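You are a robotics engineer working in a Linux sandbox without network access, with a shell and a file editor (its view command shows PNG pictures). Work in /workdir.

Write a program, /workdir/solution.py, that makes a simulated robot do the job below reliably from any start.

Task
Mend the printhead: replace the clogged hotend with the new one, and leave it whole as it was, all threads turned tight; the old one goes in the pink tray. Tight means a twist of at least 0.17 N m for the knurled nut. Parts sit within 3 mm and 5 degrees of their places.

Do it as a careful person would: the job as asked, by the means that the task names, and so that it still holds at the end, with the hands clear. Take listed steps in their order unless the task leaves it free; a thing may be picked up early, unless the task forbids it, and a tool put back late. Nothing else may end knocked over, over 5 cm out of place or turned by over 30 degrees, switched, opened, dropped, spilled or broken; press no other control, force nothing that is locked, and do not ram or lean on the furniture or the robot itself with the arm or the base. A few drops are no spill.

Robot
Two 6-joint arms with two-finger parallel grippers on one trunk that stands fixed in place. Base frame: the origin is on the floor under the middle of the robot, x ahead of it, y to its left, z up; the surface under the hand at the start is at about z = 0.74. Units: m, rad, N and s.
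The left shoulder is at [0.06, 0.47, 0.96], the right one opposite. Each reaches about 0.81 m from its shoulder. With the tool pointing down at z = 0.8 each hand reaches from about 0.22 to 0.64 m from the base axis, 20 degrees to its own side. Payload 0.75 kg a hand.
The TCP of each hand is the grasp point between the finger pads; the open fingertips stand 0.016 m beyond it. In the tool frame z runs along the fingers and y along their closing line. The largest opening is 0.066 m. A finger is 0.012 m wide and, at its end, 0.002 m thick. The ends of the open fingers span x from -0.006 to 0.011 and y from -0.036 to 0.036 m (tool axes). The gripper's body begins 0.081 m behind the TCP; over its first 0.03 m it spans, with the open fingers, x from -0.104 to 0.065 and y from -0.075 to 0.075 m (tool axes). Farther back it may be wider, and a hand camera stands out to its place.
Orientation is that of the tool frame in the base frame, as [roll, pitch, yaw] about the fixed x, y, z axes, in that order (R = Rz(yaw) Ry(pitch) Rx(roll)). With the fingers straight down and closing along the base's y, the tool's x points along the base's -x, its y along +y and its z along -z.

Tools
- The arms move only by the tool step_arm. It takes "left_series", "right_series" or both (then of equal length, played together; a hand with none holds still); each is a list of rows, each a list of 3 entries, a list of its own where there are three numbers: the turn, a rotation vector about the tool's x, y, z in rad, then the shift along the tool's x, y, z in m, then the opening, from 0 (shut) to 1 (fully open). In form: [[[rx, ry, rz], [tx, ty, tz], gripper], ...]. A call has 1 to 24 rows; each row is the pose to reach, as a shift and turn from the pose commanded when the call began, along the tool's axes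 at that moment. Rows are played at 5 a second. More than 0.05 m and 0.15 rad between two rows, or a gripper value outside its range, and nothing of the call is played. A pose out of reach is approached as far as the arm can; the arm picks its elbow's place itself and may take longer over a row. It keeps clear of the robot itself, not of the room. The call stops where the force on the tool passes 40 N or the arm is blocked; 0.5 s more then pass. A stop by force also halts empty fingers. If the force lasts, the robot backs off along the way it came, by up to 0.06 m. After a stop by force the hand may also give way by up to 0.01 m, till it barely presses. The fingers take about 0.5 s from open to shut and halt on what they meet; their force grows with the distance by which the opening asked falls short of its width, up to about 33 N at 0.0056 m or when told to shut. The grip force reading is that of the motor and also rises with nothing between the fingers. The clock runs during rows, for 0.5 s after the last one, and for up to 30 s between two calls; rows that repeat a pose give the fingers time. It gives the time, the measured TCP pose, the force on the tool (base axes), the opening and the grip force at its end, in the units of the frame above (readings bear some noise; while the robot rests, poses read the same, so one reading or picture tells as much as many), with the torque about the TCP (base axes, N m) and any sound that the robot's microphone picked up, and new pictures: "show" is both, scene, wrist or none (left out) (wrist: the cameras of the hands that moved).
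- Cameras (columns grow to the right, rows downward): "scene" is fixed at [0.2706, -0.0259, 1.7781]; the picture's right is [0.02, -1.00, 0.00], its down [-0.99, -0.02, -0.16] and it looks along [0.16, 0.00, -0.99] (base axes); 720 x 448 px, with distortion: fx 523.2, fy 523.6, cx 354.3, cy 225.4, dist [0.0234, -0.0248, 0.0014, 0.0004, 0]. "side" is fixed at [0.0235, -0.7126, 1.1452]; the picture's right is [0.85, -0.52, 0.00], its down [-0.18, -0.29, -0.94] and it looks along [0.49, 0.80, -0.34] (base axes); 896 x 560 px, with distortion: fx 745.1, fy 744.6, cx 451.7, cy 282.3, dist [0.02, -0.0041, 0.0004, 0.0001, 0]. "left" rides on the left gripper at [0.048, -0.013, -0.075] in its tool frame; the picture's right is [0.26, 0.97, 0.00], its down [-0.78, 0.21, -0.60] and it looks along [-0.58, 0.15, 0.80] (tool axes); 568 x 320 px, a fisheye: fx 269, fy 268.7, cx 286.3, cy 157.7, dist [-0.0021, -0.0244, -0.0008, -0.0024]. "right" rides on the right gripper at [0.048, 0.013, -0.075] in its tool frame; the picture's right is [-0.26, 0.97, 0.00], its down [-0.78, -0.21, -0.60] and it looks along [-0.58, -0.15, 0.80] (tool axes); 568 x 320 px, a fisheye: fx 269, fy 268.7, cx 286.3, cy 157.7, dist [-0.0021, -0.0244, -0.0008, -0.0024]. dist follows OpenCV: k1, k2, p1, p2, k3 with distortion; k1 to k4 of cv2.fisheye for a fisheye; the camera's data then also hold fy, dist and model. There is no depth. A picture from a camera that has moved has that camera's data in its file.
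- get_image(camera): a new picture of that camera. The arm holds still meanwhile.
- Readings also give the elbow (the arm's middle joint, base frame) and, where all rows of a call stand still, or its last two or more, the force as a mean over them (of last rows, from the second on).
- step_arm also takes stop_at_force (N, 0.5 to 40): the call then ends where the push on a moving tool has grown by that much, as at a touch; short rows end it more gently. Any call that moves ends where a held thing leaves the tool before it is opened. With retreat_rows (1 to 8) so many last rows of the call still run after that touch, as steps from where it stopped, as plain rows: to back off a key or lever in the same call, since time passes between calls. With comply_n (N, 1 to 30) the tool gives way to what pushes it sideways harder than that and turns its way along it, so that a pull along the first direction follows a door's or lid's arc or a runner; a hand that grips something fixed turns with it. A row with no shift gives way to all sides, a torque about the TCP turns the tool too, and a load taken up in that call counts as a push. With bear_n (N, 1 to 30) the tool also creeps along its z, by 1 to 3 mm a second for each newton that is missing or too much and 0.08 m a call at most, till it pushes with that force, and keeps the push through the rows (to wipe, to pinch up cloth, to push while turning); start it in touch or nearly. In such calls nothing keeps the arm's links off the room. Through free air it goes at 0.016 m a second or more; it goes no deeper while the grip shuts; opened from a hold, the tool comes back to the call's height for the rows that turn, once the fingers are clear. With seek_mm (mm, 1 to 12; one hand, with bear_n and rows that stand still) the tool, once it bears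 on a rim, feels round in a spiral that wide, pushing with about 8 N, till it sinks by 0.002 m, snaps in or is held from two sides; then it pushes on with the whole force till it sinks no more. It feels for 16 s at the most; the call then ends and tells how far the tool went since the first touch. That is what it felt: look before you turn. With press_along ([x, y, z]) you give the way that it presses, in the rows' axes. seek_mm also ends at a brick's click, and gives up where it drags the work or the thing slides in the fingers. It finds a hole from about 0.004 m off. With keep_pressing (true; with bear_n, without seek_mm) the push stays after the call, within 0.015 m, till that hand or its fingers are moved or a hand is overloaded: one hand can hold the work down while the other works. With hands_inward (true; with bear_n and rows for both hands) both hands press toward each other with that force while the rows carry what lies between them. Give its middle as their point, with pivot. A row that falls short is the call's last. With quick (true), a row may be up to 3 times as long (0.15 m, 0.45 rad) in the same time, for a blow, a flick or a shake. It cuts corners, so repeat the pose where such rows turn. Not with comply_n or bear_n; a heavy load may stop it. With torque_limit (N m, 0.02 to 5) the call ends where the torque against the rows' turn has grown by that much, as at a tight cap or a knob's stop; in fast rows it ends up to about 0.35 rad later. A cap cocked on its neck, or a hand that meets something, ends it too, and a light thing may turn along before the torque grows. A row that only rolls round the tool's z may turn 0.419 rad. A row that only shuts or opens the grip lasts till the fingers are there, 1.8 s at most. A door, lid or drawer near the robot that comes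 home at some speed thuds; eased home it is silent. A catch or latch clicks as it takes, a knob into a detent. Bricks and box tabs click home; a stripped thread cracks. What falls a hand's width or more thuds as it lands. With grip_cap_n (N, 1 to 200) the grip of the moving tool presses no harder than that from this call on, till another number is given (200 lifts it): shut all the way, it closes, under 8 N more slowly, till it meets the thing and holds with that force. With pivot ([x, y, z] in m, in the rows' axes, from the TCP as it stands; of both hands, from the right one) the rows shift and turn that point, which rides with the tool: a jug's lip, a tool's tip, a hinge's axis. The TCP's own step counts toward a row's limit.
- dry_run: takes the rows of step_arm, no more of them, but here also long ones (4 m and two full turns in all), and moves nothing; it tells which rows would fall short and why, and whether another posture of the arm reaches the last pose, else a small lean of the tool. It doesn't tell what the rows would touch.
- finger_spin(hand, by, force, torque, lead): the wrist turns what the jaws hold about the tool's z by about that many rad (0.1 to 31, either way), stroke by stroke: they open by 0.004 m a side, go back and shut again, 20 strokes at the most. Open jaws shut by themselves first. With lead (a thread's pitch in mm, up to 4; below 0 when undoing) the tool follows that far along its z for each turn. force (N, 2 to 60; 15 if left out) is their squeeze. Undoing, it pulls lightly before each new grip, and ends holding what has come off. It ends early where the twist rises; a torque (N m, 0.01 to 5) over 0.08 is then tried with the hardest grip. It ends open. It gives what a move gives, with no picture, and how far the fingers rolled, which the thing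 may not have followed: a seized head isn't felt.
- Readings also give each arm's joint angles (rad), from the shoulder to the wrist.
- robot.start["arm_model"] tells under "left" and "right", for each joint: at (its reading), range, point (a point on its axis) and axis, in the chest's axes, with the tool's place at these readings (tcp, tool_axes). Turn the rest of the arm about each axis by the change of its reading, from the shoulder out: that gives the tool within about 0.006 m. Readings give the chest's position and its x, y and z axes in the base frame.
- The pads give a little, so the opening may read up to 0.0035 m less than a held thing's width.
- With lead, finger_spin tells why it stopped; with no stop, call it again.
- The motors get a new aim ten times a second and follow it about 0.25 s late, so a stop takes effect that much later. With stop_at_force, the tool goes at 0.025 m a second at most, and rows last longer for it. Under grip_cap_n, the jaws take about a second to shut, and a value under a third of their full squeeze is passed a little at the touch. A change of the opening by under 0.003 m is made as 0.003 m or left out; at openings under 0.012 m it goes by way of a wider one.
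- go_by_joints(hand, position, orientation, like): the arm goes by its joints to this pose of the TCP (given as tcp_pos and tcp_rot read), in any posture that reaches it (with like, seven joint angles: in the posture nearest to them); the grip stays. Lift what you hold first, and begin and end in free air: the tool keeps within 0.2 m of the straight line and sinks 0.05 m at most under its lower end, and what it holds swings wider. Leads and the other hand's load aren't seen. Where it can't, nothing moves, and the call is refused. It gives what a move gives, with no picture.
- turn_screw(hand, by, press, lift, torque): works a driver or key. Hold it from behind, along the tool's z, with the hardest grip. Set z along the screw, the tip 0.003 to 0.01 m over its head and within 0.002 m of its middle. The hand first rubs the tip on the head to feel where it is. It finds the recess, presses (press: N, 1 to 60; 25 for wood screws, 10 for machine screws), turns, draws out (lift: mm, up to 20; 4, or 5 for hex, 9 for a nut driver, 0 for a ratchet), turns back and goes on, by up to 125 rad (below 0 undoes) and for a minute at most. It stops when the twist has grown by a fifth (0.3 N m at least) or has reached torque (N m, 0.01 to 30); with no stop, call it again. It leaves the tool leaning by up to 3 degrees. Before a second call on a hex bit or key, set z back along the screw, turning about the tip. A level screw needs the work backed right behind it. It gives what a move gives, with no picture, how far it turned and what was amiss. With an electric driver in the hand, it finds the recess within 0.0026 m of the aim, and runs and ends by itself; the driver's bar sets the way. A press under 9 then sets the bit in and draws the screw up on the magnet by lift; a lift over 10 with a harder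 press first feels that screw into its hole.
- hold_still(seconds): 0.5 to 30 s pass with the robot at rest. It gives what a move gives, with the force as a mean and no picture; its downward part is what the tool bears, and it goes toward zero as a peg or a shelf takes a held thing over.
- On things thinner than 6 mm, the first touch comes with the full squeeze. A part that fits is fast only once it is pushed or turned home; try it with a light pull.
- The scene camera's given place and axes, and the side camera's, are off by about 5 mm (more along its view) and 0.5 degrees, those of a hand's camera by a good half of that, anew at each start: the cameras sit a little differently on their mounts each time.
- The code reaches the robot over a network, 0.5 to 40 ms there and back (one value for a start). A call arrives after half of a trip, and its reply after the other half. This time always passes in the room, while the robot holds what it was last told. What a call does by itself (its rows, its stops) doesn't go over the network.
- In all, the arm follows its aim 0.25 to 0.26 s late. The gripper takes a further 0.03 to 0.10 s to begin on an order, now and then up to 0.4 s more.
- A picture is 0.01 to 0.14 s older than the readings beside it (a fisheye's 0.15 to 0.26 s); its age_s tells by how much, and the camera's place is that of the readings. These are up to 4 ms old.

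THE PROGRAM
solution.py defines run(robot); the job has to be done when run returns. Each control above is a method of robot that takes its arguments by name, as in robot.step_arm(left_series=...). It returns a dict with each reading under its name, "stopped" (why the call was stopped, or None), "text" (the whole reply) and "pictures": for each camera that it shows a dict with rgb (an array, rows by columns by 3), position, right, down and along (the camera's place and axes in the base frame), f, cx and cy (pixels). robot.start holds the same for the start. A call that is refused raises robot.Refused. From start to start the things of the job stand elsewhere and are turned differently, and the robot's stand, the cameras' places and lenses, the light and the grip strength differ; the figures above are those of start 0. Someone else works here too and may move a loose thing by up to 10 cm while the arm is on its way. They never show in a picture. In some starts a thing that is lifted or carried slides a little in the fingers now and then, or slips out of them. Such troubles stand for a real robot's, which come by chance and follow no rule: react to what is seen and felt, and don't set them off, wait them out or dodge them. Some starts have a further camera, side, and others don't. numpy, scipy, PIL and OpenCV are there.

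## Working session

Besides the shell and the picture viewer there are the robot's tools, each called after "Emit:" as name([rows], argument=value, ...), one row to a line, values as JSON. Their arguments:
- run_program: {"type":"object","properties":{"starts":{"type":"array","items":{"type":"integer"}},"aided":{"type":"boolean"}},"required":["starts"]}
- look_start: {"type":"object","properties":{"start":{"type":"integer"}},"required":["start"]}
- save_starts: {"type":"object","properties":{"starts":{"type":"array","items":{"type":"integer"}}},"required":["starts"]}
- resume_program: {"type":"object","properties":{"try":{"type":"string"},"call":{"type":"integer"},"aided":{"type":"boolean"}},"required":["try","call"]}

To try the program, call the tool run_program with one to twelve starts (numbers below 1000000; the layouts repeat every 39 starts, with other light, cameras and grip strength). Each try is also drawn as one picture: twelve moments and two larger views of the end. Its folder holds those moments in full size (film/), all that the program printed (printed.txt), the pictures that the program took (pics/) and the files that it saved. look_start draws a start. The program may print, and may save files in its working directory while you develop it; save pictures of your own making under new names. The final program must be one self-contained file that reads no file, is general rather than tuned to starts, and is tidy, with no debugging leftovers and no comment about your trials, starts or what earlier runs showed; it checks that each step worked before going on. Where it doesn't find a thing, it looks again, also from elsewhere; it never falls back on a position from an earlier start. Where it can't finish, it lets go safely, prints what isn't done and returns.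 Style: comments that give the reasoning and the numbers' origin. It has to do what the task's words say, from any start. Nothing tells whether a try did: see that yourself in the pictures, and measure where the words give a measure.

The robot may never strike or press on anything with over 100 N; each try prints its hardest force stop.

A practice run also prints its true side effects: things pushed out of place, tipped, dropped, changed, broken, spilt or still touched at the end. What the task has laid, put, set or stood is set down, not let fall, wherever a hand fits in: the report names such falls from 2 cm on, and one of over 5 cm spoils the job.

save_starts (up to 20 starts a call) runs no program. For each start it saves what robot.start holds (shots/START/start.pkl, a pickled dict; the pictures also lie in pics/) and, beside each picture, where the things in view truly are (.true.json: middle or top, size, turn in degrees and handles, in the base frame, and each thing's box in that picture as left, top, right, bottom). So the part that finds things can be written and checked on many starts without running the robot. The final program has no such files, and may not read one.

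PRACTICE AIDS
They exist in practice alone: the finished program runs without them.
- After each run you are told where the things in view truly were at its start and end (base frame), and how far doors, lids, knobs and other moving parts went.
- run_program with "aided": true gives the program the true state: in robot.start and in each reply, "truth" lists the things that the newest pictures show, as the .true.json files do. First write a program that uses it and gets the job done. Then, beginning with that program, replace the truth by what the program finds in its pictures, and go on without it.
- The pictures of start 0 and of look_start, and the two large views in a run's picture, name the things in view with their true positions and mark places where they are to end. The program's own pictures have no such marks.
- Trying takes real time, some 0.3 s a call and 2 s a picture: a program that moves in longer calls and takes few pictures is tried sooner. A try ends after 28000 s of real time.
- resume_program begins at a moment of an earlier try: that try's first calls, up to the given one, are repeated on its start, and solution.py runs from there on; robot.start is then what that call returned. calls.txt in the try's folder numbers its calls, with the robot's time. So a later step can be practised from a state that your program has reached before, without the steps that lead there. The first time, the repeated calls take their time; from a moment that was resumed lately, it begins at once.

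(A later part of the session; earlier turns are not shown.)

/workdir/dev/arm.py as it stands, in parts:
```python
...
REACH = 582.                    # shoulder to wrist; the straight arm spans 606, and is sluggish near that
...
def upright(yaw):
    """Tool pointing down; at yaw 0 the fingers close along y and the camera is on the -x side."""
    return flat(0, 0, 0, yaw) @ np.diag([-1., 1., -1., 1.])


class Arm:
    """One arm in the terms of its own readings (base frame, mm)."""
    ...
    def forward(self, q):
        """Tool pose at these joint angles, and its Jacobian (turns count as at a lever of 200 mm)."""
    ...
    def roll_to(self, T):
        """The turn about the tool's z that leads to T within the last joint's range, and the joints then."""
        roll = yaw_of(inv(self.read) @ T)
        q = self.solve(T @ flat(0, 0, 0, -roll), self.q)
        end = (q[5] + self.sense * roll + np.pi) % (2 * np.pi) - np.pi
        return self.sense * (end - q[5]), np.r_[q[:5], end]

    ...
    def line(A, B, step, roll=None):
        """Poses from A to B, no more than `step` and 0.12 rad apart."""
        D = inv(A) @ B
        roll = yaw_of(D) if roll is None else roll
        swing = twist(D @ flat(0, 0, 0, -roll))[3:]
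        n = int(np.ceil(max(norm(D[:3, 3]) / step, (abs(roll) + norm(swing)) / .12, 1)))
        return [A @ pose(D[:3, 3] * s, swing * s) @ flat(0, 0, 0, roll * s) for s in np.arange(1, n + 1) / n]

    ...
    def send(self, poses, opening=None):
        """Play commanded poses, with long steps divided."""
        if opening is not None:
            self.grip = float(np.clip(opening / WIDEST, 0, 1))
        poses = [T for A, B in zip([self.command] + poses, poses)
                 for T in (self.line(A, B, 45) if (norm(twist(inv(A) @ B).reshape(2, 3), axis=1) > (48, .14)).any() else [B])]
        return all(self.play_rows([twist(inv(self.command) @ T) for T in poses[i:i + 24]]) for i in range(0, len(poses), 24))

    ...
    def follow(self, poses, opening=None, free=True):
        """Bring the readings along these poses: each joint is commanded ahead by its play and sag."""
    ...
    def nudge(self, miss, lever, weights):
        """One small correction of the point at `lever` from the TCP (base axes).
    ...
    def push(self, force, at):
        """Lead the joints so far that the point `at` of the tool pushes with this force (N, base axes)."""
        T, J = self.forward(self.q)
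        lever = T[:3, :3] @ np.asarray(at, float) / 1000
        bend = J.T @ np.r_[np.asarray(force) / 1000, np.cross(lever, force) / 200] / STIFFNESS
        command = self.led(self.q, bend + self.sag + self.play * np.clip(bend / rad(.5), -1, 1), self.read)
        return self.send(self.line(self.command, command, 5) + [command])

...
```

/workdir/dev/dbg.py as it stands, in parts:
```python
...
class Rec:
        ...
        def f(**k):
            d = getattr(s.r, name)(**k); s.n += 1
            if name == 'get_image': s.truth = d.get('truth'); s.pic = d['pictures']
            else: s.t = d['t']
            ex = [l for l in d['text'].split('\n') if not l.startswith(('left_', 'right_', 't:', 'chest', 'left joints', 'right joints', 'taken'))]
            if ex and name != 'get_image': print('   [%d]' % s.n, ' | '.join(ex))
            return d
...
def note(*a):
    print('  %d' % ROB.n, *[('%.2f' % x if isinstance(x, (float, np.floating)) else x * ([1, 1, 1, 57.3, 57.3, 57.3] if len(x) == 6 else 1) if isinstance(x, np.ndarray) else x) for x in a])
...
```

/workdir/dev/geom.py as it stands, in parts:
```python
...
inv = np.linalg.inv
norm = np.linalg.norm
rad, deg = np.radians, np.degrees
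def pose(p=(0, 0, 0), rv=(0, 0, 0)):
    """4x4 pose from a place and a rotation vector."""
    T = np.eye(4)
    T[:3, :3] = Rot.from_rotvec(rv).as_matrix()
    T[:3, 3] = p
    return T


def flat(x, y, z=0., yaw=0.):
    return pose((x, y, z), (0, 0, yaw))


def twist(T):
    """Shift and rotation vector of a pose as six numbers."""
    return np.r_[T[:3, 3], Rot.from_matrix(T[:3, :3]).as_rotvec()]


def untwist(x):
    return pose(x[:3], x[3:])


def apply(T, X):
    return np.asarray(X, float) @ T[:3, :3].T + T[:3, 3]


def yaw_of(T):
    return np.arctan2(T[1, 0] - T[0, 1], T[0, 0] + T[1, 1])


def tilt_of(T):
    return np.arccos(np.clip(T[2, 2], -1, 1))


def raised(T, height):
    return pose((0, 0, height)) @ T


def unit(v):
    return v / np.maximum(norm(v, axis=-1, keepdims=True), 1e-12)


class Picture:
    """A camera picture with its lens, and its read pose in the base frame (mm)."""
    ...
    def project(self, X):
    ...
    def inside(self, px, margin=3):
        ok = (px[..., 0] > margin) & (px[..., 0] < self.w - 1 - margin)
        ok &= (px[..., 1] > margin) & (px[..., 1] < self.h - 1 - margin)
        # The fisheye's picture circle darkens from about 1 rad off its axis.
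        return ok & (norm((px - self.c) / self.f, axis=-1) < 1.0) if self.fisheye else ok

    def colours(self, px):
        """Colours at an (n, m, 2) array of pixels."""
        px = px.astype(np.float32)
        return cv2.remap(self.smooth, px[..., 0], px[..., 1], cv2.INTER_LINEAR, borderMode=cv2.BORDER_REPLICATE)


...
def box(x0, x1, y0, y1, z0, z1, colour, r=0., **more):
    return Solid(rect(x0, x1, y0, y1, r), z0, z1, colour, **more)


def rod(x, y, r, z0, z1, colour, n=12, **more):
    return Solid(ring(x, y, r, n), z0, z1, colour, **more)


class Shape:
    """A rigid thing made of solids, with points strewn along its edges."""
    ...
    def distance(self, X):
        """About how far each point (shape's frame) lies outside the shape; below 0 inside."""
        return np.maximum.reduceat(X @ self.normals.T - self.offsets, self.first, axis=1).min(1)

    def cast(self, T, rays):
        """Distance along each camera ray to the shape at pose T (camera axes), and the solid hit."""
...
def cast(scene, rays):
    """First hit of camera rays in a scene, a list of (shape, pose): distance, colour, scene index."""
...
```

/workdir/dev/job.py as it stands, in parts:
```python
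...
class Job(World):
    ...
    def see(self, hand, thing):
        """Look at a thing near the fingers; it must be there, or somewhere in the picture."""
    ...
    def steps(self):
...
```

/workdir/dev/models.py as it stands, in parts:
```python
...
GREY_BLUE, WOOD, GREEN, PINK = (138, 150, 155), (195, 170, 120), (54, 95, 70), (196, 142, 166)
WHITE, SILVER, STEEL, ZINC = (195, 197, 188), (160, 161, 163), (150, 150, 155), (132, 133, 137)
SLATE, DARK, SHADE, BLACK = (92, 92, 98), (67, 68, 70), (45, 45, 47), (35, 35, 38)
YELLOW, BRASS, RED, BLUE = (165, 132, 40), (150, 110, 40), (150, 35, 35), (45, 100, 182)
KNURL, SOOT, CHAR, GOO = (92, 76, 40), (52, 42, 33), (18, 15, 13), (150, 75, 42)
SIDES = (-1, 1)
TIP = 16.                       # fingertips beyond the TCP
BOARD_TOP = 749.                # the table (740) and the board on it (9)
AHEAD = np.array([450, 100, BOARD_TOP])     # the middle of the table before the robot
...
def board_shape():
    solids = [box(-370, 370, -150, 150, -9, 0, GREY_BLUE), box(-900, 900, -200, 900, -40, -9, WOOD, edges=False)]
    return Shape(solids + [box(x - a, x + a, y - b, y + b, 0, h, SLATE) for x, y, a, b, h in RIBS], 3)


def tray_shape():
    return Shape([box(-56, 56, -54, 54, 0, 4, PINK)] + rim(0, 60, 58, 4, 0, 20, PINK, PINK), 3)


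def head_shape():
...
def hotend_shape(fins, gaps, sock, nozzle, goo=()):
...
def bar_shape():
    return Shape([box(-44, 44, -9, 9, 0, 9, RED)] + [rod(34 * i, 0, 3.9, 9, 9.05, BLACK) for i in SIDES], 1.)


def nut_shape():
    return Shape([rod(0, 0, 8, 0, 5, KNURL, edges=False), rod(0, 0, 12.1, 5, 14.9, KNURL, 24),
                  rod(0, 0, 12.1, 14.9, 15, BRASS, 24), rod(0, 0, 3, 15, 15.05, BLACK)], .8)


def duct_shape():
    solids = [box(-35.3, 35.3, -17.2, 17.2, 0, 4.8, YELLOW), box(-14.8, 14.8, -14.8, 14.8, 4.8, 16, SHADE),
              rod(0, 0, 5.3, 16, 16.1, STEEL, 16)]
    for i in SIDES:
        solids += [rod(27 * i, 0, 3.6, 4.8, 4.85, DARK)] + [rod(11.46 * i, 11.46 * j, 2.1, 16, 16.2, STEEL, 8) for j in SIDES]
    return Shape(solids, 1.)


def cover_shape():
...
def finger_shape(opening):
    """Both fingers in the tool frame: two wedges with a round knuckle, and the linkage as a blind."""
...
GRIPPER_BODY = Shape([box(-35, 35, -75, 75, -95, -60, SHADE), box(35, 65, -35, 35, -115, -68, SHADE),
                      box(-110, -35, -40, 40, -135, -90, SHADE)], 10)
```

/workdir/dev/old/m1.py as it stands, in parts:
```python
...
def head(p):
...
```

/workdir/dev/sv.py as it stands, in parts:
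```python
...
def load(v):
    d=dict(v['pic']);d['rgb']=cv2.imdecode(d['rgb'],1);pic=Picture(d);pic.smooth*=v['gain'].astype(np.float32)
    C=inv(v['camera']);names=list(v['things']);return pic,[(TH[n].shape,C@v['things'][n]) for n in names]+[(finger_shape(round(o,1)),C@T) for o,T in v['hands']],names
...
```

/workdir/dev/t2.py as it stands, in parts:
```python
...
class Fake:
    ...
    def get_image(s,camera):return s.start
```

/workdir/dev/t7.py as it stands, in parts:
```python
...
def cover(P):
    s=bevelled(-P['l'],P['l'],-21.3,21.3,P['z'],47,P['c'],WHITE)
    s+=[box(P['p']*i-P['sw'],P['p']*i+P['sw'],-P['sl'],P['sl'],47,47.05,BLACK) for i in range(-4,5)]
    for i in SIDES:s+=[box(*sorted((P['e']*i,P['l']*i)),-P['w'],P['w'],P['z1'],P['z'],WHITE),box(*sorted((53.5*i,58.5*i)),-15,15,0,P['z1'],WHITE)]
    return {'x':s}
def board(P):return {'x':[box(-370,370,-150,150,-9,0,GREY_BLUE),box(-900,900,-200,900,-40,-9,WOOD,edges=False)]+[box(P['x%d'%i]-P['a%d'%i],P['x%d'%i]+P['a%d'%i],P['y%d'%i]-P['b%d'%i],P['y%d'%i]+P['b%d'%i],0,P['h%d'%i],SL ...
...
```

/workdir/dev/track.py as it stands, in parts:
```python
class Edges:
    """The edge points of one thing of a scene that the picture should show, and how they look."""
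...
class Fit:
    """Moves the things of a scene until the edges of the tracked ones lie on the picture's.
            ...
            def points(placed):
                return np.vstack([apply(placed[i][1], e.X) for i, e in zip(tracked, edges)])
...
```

Create /workdir/dev/world.py:
```python


# ---------------------------------------------------------------- what is where

class Trouble(Exception):
    """A step didn't work out; it may be tried again."""


def lying(shift, turn):
    """Doubt (mm, rad) in the pose of a thing that lies flat."""
    return np.array([shift, shift, 0, 0, 0, turn])


def loose(shift, turn):
    return np.repeat([shift, turn], 3)


def hold(at, yaw, lean=0., off=3.3):
    """Tool pose with the fingertips at a point; their middle lies 3.3 mm off the tool's axis."""
    return pose(at) @ upright(rad(yaw)) @ pose(rv=(0, rad(lean), 0)) @ pose((-off, 0, -TIP))


class Thing:
    """A rigid thing. It lies loose, or rides with its holder: a hand, or the head."""

    def __init__(self, name, shape, seat=None, entry=0., width=0., gape=0., holds=()):
        """A part has a seat on the head, meets its guides `entry` above it, and is gripped across
        `width`, with the fingers coming open to `gape`, in one of the tool poses `holds`."""
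        self.name, self.shape, self.seat, self.entry = name, shape, seat, entry
        self.width, self.gape, self.holds = width, gape, holds
        self.holder, self.local, self.lost = None, flat(0, 0, BOARD_TOP), True
        self.low, self.high = shape.corners.min(0), shape.corners.max(0)
        self.rests = [np.eye(4)]        # the ways in which it can lie
        self.tipping = None             # how to tip it off its side: holds, width, turn of the tool
        self.period = None              # the step by which its slots or fins repeat

    @property
    def T(self):
        return self.local if self.holder is None else self.holder.T @ self.local

    @T.setter
    def T(self, T):
        self.local = T if self.holder is None else inv(self.holder.T) @ T

    def hand_to(self, holder):
        T = self.T
        self.holder = holder
        self.T = T

    def lose(self):
        self.hand_to(None)
        self.lost = True

    def middle(self):
        return pose(apply(self.T, self.shape.centre))

    def move(self, step):
        """Shift the thing and turn it about its middle (base axes)."""
        self.T = self.middle() @ untwist(step) @ inv(self.middle()) @ self.T

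    def doubt(self, shift):
        """A thing that is known to lie flat keeps its height and stays level."""
        return lying(shift, shift / 70) if tilt_of(self.T) < 1e-3 else loose(.7 * shift, shift / 50)


def erring(T, error):
    """A pose, shifted and turned on the spot (base axes)."""
    E = pose(T[:3, 3] + error[:3], error[3:])
    E[:3, :3] = E[:3, :3] @ T[:3, :3]
    return E


class Eye:
    """A camera whose true pose is its read pose and an error, which its pictures reveal.

    The error is `effect` times some unknown causes, kept in a Kalman filter. The last six of
    them are a plain shift and turn.
    """

    def __init__(self, robot, name, read, doubts):
        self.robot, self.name, self.read = robot, name, read
        self.mount, self.gain = np.eye(4), np.ones(3)
        self.causes, self.spread = np.zeros(len(doubts)), np.diag(doubts) ** 2

    effect = np.eye(6)

    @property
    def T(self):
        return erring(self.read, self.effect @ self.causes)

    @property
    def cov(self):
        return self.effect @ self.spread @ self.effect.T

    @property
    def camera(self):
        return self.T @ self.mount

    def miss(self, T, at=(0, 0, 0)):
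        """What the point `at` lacks to where T puts it, and the turn that is lacking (base axes)."""
        return np.r_[apply(T, at) - apply(self.T, at), twist(T @ inv(self.T))[3:]]

    def blur(self, doubt):
        self.spread = self.spread + np.diag(np.r_[np.zeros(len(self.spread) - 6), doubt]) ** 2

    def assume(self, T):
        self.causes = self.causes + np.r_[np.zeros(len(self.causes) - 6), self.miss(T)]

    def learn(self, T, cov):
        gain = self.spread @ self.effect.T @ inv(self.cov)
        self.causes = self.causes + gain @ self.miss(T)
        self.spread = self.spread - gain @ (self.cov - cov) @ gain.T
        self.assume(T)

    def picture(self):
        return Picture(self.robot.get_image(camera=self.name)['pictures'][self.name])


class Hand(Arm, Eye):
    """An arm with its camera, moved in the terms of what the cameras see."""

    def __init__(self, robot, side):
        Arm.__init__(self, robot, side)
        # Its causes of error: the whole room seems shifted (by the overhead camera's own error), and
        # each joint reads off by up to some degrees, most of all at the wrist.
        Eye.__init__(self, robot, side, self.read, np.r_[loose(10, .01), .01, .012, .02, .04, .03, .04, loose(1, .005)])
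        self.load, self.width, self.last = None, 0., self.read.copy()
        self.find_mount(Picture(robot.start['pictures'][side]))

    def take_in(self, reply):
        Arm.take_in(self, reply)
        self.effect = self.effect_at(self.q)

    def effect_at(self, q):
        T, J = self.forward(q)
        room = np.eye(6)
        room[:3, 3:] = np.cross(np.eye(3), T[:3, 3] - AHEAD).T
        return np.hstack([room, J / loose(1, 200)[:, None], np.eye(6)])

    def find_mount(self, pic):
        """The camera sits up to some 9 mm off its given place: the fingers in its picture tell where."""
        T = inv(pic.read) @ self.read
        backdrop = Shape([box(-900, 900, -900, 900, 200, 210, STEEL, edges=False)])
        fingers = finger_shape(round(self.opening, 1))
        edges = Edges(pic, [(fingers, T), (backdrop, T)], 0, 100)
        shifts = np.mgrid[-5:5.1, -5:5.1, -10.5:11:1.5].reshape(3, -1).T
        px = pic.project(apply(T, edges.X)[None] + shifts[:, None])
        out = 3 * np.sign(edges.after - edges.before)[:, :1] * edges.across
        contrast = np.clip((pic.colours(px + out) - pic.colours(px - out)).mean(2), 0, 50).mean(1)
        first = pose(shifts[contrast.argmax()]) @ T
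        fit = Fit(pic, [(fingers, first), (backdrop, T)], {0: 5}, [([0], np.eye(4), np.diag(loose(2, .003)) ** 2)])
        note('mount', self.side, fit.share[0], (untwist(fit.steps[0]) @ first - T)[:3, 3])
        self.mount = inv(untwist(fit.steps[0]) @ first if fit.share[0] > .4 else T)

    def picture(self):
        # What the filter's causes don't explain (the gears' play, the links' give) is about a
        # millimetre and a quarter of a degree, and more after a long way.
        way, angle = norm(twist(inv(self.last) @ self.read).reshape(2, 3), axis=1)
        swing = norm((self.last - self.read)[:3, 2])
        self.blur(loose(.6 + .008 * way + .3 * angle + 1.5 * swing, .005 + 3e-5 * way + .002 * angle + .006 * swing))
        self.last = self.read.copy()
        return Eye.picture(self)

    def as_read(self, T):
        return erring(T, -self.effect @ self.causes)

    def stretch(self, T):
        return norm(apply(self.as_read(T), self.wrist) - self.shoulder)

    def strain(self, T):
        """0 for a pose that the arm takes with ease, 1 at the limit of its reach or of a joint."""
        if self.stretch(T) > 604:
            return 2. + (self.stretch(T) - 604) / 20
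        q = self.roll_to(self.as_read(T))[1]
        room = np.minimum(q - self.limits[:, 0], self.limits[:, 1] - q).min()
        return max(0., (self.stretch(T) - REACH) / 20, 1 - (room - rad(4)) / rad(12))

    def check(self, done):
        if self.load is not None and self.opening < self.width - 4:
            thing, self.load = self.load, None
            thing.lose()
            raise Trouble('the %s slipped out of the fingers' % thing.name)
        if not done:
            raise Trouble('the %s arm was stopped: %s' % (self.side, self.reply['stopped'] or 'out of reach'))

    def go(self, T, opening=None, step=30., free=True):
        """In a straight line; `free` is false where the hand may meet something."""
        goal = erring(T, -self.effect_at(self.roll_to(self.as_read(T))[1]) @ self.causes)
        self.check(self.follow(self.line(self.read, goal, step, self.roll_to(goal)[0]), opening, free))

    def settle(self, T, within, at=(0, 0, TIP), height=2., tries=4):
        """Creep till the point `at` is so many mm from its aim, sideways and in height."""
        weights = np.array([1, 1, within / height, .2, .2, .25])
        for _ in range(tries):
            miss = self.miss(T, at)
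            if norm(miss * loose(1, 200) * weights) < 1.3 * within + .3 and norm(miss[:2]) < within:
                return
            self.check(self.nudge(miss, self.read[:3, :3] @ np.asarray(at, float), weights))

    def press(self, force, at=(3.3, 0, TIP)):
        """Push down with the fingertips (below 0: pull up; 0: let the joints rest)."""
        self.check(self.push((0, 0, -force), at))

    def set_fingers(self, opening):
        self.check(self.send([self.command], opening))

    def take(self, thing, width, fixed=False):
        """Shut the fingers on a thing; unless it is fixed, it rides with the hand from now on."""
        before = self.opening
        self.set_fingers(0)
        # The pads give, so the opening may read up to 3.5 mm less than the width.
        if not width - 4 < self.opening < width + 2.5:
            closed = self.opening
            self.set_fingers(before)
            thing.lose()
            raise Trouble('the fingers closed to %.0f mm on the %s' % (closed, thing.name))
        self.load, self.width = thing, self.opening
        if not fixed:
            thing.hand_to(self)

    def release(self, opening):
        if self.load.holder is self:
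            self.load.hand_to(None)
        self.load = None
        self.set_fingers(opening)


def tint(colours):
    """Hue (two numbers) and brightness against the bare board's; glare and shade leave the hue alone."""
    a, b = np.sqrt(colours + 10), np.sqrt(np.array(GREY_BLUE) + 10.)
    hue = (unit(a) - unit(b)) @ np.array([[5, -5, 0], [3, 3, -6.]]).T
    return np.dstack([hue, 2.5 * np.log(norm(a, axis=-1) / norm(b))])


class World:
    """The things of the job, kept up to date by fitting their shapes to the pictures."""

    def __init__(self, robot):
        self.left, self.right = Hand(robot, 'left'), Hand(robot, 'right')
        # The board's place in the overhead camera's picture is the reference for all else, so
        # that only this camera's height and tilt are in doubt.
        self.overhead = Eye(robot, 'scene', Picture(robot.start['pictures']['scene']).read, np.array([.1, .1, 6, .003, .003, 1e-4]))
        self.board, self.tray = Thing('board', board_shape()), Thing('tray', tray_shape())
        self.head = Thing('printhead', head_shape())
        self.cover = Thing('cover', cover_shape(), flat(0, 0, 29), 6.7, 42.6, 60,
                           [hold((0, 0, 33.5), a, lean) for lean in (0, 15, -15) for a in (180, 0)])
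        self.cover.period = (7.5, 0, 0)
        self.duct = Thing('fan duct', duct_shape(), flat(0, -43, 44), 12.3, 29.6, 42,
                          [hold((0, 0, 7.5), a, lean) for lean in (0, 15, -15) for a in (180, 0)])
        self.bar = Thing('clamp bar', bar_shape(), flat(0, 0, 44), 20, 18, 32,
                         [hold((0, 0, 3 + abs(lean) / 15), a, lean) for lean in (0, 15, -15) for a in (180, 0)])
        # On its narrow side, the bar falls over by itself from a tilt of 27 degrees on.
        self.bar.rests.append(pose((0, 4.5, 9), (np.pi / 2, 0, 0)))
        self.bar.tipping = [hold((0, 0, 10), a) for a in (0, 180)], 9, rad([38, 0, 0])
        # A nut is held on the tool's axis, to be turned about it.
        round_holds = [hold((0, 0, 4.5), a, off=0) for a in range(0, 360, 30)]
        self.nuts = [Thing(name, nut_shape(), flat(34 * i, 0, 53), 11, 24.4, 35, round_holds)
                     for name, i in zip(('left nut', 'right nut'), SIDES)]
        # The fingertips stay above the pocket's rim, and between the studs.
        by_heatsink = (flat(0, 0, 28), 5.3, 21.8, 29, [hold((0, -4, 8), a, lean) for lean in (0, 15, -15, 28, -28) for a in (90, 270)])
        goo = [rod(1, -34, 4.5, 14.4, 14.6, GOO, edges=False)]
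        self.old = Thing('clogged hotend', hotend_shape(SOOT, CHAR, SOOT, SOOT, goo), *by_heatsink)
        self.new = Thing('new hotend', hotend_shape(SILVER, DARK, BLUE, BRASS), *by_heatsink)
        for hotend in (self.old, self.new):
            hotend.period = (0, 3.46, 0)
            # On its side it is taken by the heatsink's ends, above the throat. The gripper clears
            # the board at leans from 30 degrees (toward its paddle) to 50 (toward its camera).
            hotend.rests.append(pose((-8, 0, 10.9), (0, np.pi / 2, 0)))
            hotend.tipping = [hold((0, 0, 16), a, 28) for a in (0, 180)], 26, rad([0, -76, 0])
        self.parts = [self.cover, self.duct, *self.nuts, self.bar, self.old]
        for part in self.parts:
            part.holder, part.local, part.lost = self.head, part.seat, False
        self.things = [self.board, self.tray, self.head, self.new] + self.parts

    def placed(self):
        return [t for t in self.things if not t.lost and not (t.holder is self.head and self.head.lost)]

    def scene(self, eye, things):
        view = inv(eye.camera)
        hands = [(finger_shape(round(h.opening, 1)), view @ h.T) for h in (self.left, self.right)]
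        return [(t.shape, view @ t.T) for t in things] + hands

    def picture(self, eye):
        """A new picture, with its brightness and colour cast evened out on the bare board."""
        pic = eye.picture()
        px = np.mgrid[10:pic.w:12, 10:pic.h:12].reshape(2, -1).T
        px = px[pic.inside(px)]
        bare = (cast(self.scene(eye, self.placed()), pic.rays(px))[1] == GREY_BLUE).all(1)
        seen = pic.colours(px[None])[0][bare]
        seen = seen[(norm(unit(seen + 1) - unit(np.array(GREY_BLUE)), axis=1) < .09) & (seen[:, 1] > 85)]
        if len(seen) > 25:
            eye.gain = GREY_BLUE / np.median(seen, 0)
        pic.smooth *= eye.gain.astype(np.float32)
        return pic

    def fit(self, eye, pic, doubts, camera=True):
        """Fit things, each within its doubt, to a picture, and the camera's pose with them."""
        things, view = self.placed(), inv(eye.camera)
        cov = eye.cov * camera
        tracked, motions = {}, []
        for thing, doubt in doubts.items():
            F = view @ thing.middle()
            spread = doubt[0] ** 2 + (doubt[5] * thing.shape.radius / 2) ** 2
            if thing.holder is not eye:
                spread += cov[0, 0] + cov[3, 3] * norm((eye.T - thing.middle())[:3, 3]) ** 2
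            tracked[things.index(thing)] = 4 * np.sqrt(spread) * pic.f[0] / norm(F[:3, 3])
            motions.append(([i for i, t in enumerate(things) if thing in (t, t.holder)], F, np.diag(doubt ** 2)))
        motions.append(([i for i, t in enumerate(things) if t.holder is not eye], view @ pose(eye.T[:3, 3]), cov))
        return Fit(pic, self.scene(eye, things), tracked, motions)

    def observe(self, eye, pic, doubts, wanted=()):
        """Update the camera, and the things of which enough edges are there; gives those things."""
        fit, belief = self.fit(eye, pic, doubts), (eye.causes, eye.spread)
        # A right fit finds some three in four edges, a wrong one a third. Then things are farther
        # off than was thought: try with more doubt, and from where the colours fall into place.
        for by_colours in (False, True):
            poor = fit.whole < .58 or any(share < .5 for t, share in zip(doubts, fit.share) if t in wanted)
            if poor and eye is not self.overhead:
                eye.blur(loose(5, .03))
                if by_colours:
                    self.line_up(eye, pic)
                other = self.fit(eye, pic, {t: doubt * (4 if t in wanted else 1) for t, doubt in doubts.items()})
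                if other.merit > 1.08 * fit.merit + 15:
                    fit, belief = other, (eye.causes, eye.spread)
        eye.causes, eye.spread = belief
        seen = [t for t, share, count in zip(doubts, fit.share, fit.count) if share >= .42 and count >= 25]
        for thing, step in zip(doubts, fit.steps):
            if thing in seen:
                thing.move(step)
        if any(t.holder is not eye for t in seen):
            about = pose(eye.T[:3, 3])
            eye.learn(about @ inv(untwist(fit.steps[-1])) @ inv(about) @ eye.T, fit.cov)
        for thing in wanted:
            if thing in seen:
                self.count_slots(eye, pic, thing)
        return seen

    def edges_found(self, eye, pic, thing, T, most=900):
        """How many edges of a thing at the pose T are in the picture, and how many should be."""
        scene = [(thing.shape, inv(eye.camera) @ T)] + self.scene(eye, [t for t in self.placed() if t is not thing])
        weight = Edges(pic, scene, 0, most).search(scene[0][1], 2)[1]
        return np.sum(weight > .2), len(weight)

    def count_slots(self, eye, pic, thing):
        """A fit may have locked on to the next slot or fin: move on while that leaves fewer edges unfound."""
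        for _ in range(3 if thing.period else 0):
            poses = [thing.T @ pose(np.multiply(thing.period, k)) for k in (0, -1, 1)]
            best = np.argmax([found / (expected + 20) + .015 * (T is poses[0])
                              for T in poses for found, expected in [self.edges_found(eye, pic, thing, T)]])
            if not best:
                return
            note('slot', thing.name, best)
            thing.T = poses[best]
            thing.move(self.fit(eye, pic, {thing: thing.doubt(1)}, False).steps[0])

    def line_up(self, eye, pic):
        """Shift and turn the camera's pose till the colours about the head fall roughly where the picture has them."""
        at = self.head.T[:3, 3]
        px = np.mgrid[4:pic.w:7, 4:pic.h:7].reshape(2, -1).T
        rays, scene = pic.rays(px[pic.inside(px)]), self.scene(eye, [t for t in self.placed() if t.holder is not eye])
        depth, colour, _ = cast(scene[:-2], rays)
        X = apply(eye.camera, rays * np.minimum(depth, 9999)[:, None])
        near = norm(X - at, axis=1) < 125
        if near.sum() < 50:
            return
        X, want = X[near], tint(colour[near][None])
        hidden = np.zeros((pic.h, pic.w), np.uint8)
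        shape, T = scene[-2 if eye is self.left else -1]
        for solid in shape.solids:
            if apply(T, solid.corners)[:, 2].min() > -30:
                cv2.fillConvexPoly(hidden, cv2.convexHull(pic.project(apply(T, solid.corners)).astype(np.int32)), 1)
        moves = [pose(at) @ flat(x, y, 0, rad(a)) @ pose(-at) for x, y, a in product(range(-44, 45, 4), range(-44, 45, 4), (-6, -2, 2, 6))]
        camera = eye.camera
        px = np.array([pic.project(apply(inv(D @ camera), X)) for D in moves])
        valid = pic.inside(px) & (cv2.remap(hidden, *px.astype(np.float32).transpose(2, 0, 1), cv2.INTER_NEAREST) == 0)
        wrong = np.minimum(np.sum((tint(pic.colours(px)) - want) ** 2, 2), .5)
        eye.assume(moves[np.argmin((np.sum(wrong * valid, 1) + 5) / (valid.sum(1) + 10))] @ eye.T)

    def guesses(self, eye, pic, thing, rest, near, radius, floor):
        """Likely poses of a thing in its rest pose `rest` about a place, by its colours as seen from above."""
        riders = [t for t in self.things if t.holder is thing]
        model = [(thing.shape, rest)] + [(t.shape, rest @ t.local) for t in riders]
        middle = apply(rest, thing.shape.centre)
        cell = max(thing.shape.radius / 30, radius / 170, 1.)
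        n = int(thing.shape.radius / cell) + 5
        above = pose((middle[0], middle[1], 1500), (np.pi, 0, 0))
        grid = np.mgrid[-n:n + 1, -n:n + 1].T.reshape(-1, 2) * (cell, -cell)
        rays = unit(np.c_[grid, np.full(len(grid), 1500.)])
        depth, colour, _ = cast([(s, inv(above) @ T) for s, T in model], rays)
        solid = np.isfinite(depth).reshape(2 * n + 1, -1)
        height = np.where(solid, (1500 - depth * rays[:, 2]).reshape(solid.shape), 0)
        colour = np.where(solid[..., None], colour.reshape(solid.shape + (3,)), GREY_BLUE)
        pattern = tint(cv2.GaussianBlur(colour.astype(np.float32), (0, 0), 1.2))
        level = np.where(cv2.dilate(solid.astype(np.uint8), np.ones((9, 9))), np.round(height / 22), -1)

        m = int(radius / cell) + n
        xy = np.mgrid[-m:m + 1, -m:m + 1].T * cell + near[:2]
        known = self.scene(eye, [t for t in self.placed() if t is not thing and t not in riders])
        yaws = np.arange(0, 10 if thing in self.nuts else 360, 10)
        misfit = np.zeros((len(yaws),) + xy.shape[:2], np.float32)
        for layer in (level == k for k in np.unique(level[level >= 0])):
            # The picture, drawn on the level of this layer. Known things count as bare board where
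            # they hide that level, or look as they should.
            X = apply(inv(eye.camera), np.dstack([xy, np.full(xy.shape[:2], BOARD_TOP + floor + height[layer].mean())]))
            px, coarse = pic.project(X), X[1::3, 1::3]
            depth, behind, _ = cast(known, unit(coarse.reshape(-1, 3)))
            usual = tint(np.where(np.isfinite(behind), behind, GREY_BLUE).reshape(coarse.shape))
            hides = depth.reshape(coarse.shape[:2]) < norm(coarse, axis=2)
            usual = cv2.resize(np.dstack([usual, hides]), X.shape[:2], interpolation=cv2.INTER_NEAREST)
            seen = tint(pic.colours(px))
            blind = (usual[..., 3] > 0) | ~pic.inside(px) | (norm(seen - usual[..., :3], axis=2) < .5 * norm(usual[..., :3], axis=2))
            seen = seen * ~blind[..., None]
            seen = np.dstack([-2 * seen, np.sum(seen ** 2, 2)]).astype(np.float32)
            kernels = (np.dstack([pattern, np.ones(solid.shape)]) * layer[..., None]).astype(np.float32)
            for i, yaw in enumerate(yaws):
                turned = cv2.warpAffine(kernels, cv2.getRotationMatrix2D((n, n), -float(yaw), 1), solid.shape)
                misfit[i] += sum(cv2.filter2D(seen[..., c], -1, turned[..., c]) for c in range(4))
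        # 0 for a perfect match, 1 for the bare board.
        misfit = 1 + misfit / np.sum(pattern ** 2)
        allowed = norm(xy - near[:2], axis=2) < radius
        if not self.board.lost:
            # On the head, or on and about the board; the leaflet behind it shows the parts too.
            ground, size = (self.head, (75, 85)) if floor else (self.board, (420, 190))
            allowed &= (np.abs(apply(inv(ground.T), np.dstack([xy, xy[..., 0] * 0]))[..., :2]) < size).all(2)
        misfit[:, ~allowed] = 9
        found, bound = [], min(misfit.min() + .2, .88)
        for yaw, table in zip(yaws, misfit):
            for _ in range(4 if len(yaws) == 1 else 1):
                k = np.unravel_index(table.argmin(), table.shape)
                if table[k] < bound:
                    found.append(flat(*xy[k], BOARD_TOP + floor, rad(yaw)) @ flat(*-middle[:2]) @ rest)
                table[norm(xy - xy[k], axis=2) < 12] = 9
        return found

    def search(self, eye, pic, thing, near, radius, share=.45):
        """Find a lost thing that lies somewhere about a place: guess by colours, decide by edges."""
        before, is_part = thing.T, thing.seat is not None
        thing.lost = False

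        def fitted(T, doubt=np.array([4, 4, 4, .15, .15, .12]) if is_part else lying(10, .12)):
            thing.T = T
            fit = self.fit(eye, pic, {thing: doubt}, False)
            thing.move(fit.steps[0])
            return fit.count[0] * fit.share[0] ** 2 * (fit.count[0] >= 25), fit.share[0], thing.T

        def best(fits):
            return max(fits, key=lambda f: f[0] * (f[1] >= share), default=(0, 0, before))

        def promise(T):
            found, expected = self.edges_found(eye, pic, thing, T, 250)
            return found / (expected + 20)
        starts, floors = [], [0]
        if is_part and eye is not self.overhead and norm(near[:2] - self.head.T[:2, 3]) < 110:
            # It may have fallen back onto its guides, or onto the head's block or the parts on it.
            starts, floors = [self.head.T @ raised(thing.seat, z) for z in np.linspace(0, thing.entry, 3)], [0, 8, 28, 48]
        for rest, floor in product(thing.rests, floors):
            starts += sorted(self.guesses(eye, pic, thing, rest, near, radius, floor), key=promise)[-3:]
        result = best(map(fitted, starts))
        if is_part and result[0] and eye is not self.overhead:
            # It may lean on something.
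            thing.T = result[2]
            about = thing.middle()
            leans = [about @ pose((0, 0, 3), .3 * np.array([np.cos(a), np.sin(a), 0])) @ inv(about) for a in rad(np.arange(0, 360, 60))]
            result = best([result] + [fitted(D @ result[2]) for D in leans])
        if not result[0] or result[1] < share:
            thing.T, thing.lost = before, True
            return False
        thing.T = result[2]
        self.count_slots(eye, pic, thing)
        if is_part and tilt_of(thing.T) < rad(7) and abs(thing.T[2, 3] - BOARD_TOP) < 4:
            merit, _, T = fitted(thing.T, loose(1, .02))
            level = fitted(flat(*T[:2, 3], BOARD_TOP, yaw_of(T)), lying(2, .03))
            thing.T = level[2] if level[0] > .85 * merit else T
        # What looks the same from both ends is taken to have turned the least.
        if thing in (self.cover, self.duct, self.bar, *self.nuts) and abs(yaw_of(inv(before) @ thing.T)) > np.pi / 2:
            thing.T = thing.T @ flat(0, 0, 0, np.pi) if tilt_of(thing.T) < 1 else thing.T
        note('found', thing.name, result[1], twist(inv(self.board.T) @ thing.T))
        return True

    def clearance(self, T, opening, obstacles):
        """The least gap between a gripper at T and obstacles, given as (shape, pose)."""
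        gaps = []
        for shape in (finger_shape(opening), GRIPPER_BODY):
            corners = apply(T, shape.corners)
            # The leaflet stands behind the board, 45 mm or more from its edge.
            gaps.append(195 - apply(inv(self.board.T), corners)[:, 1].max())
            for other, place in obstacles:
                gaps.append(other.distance(apply(inv(place), corners)).min())
                gaps.append(shape.distance(apply(inv(T) @ place, other.points[::3])).min())
        return min(gaps)

    def obstacles(self, *but):
        return [(t.shape, t.T) for t in self.placed() if t not in but]
```

```text
Existing file was successfully overwritten at /workdir/dev/world.py
```

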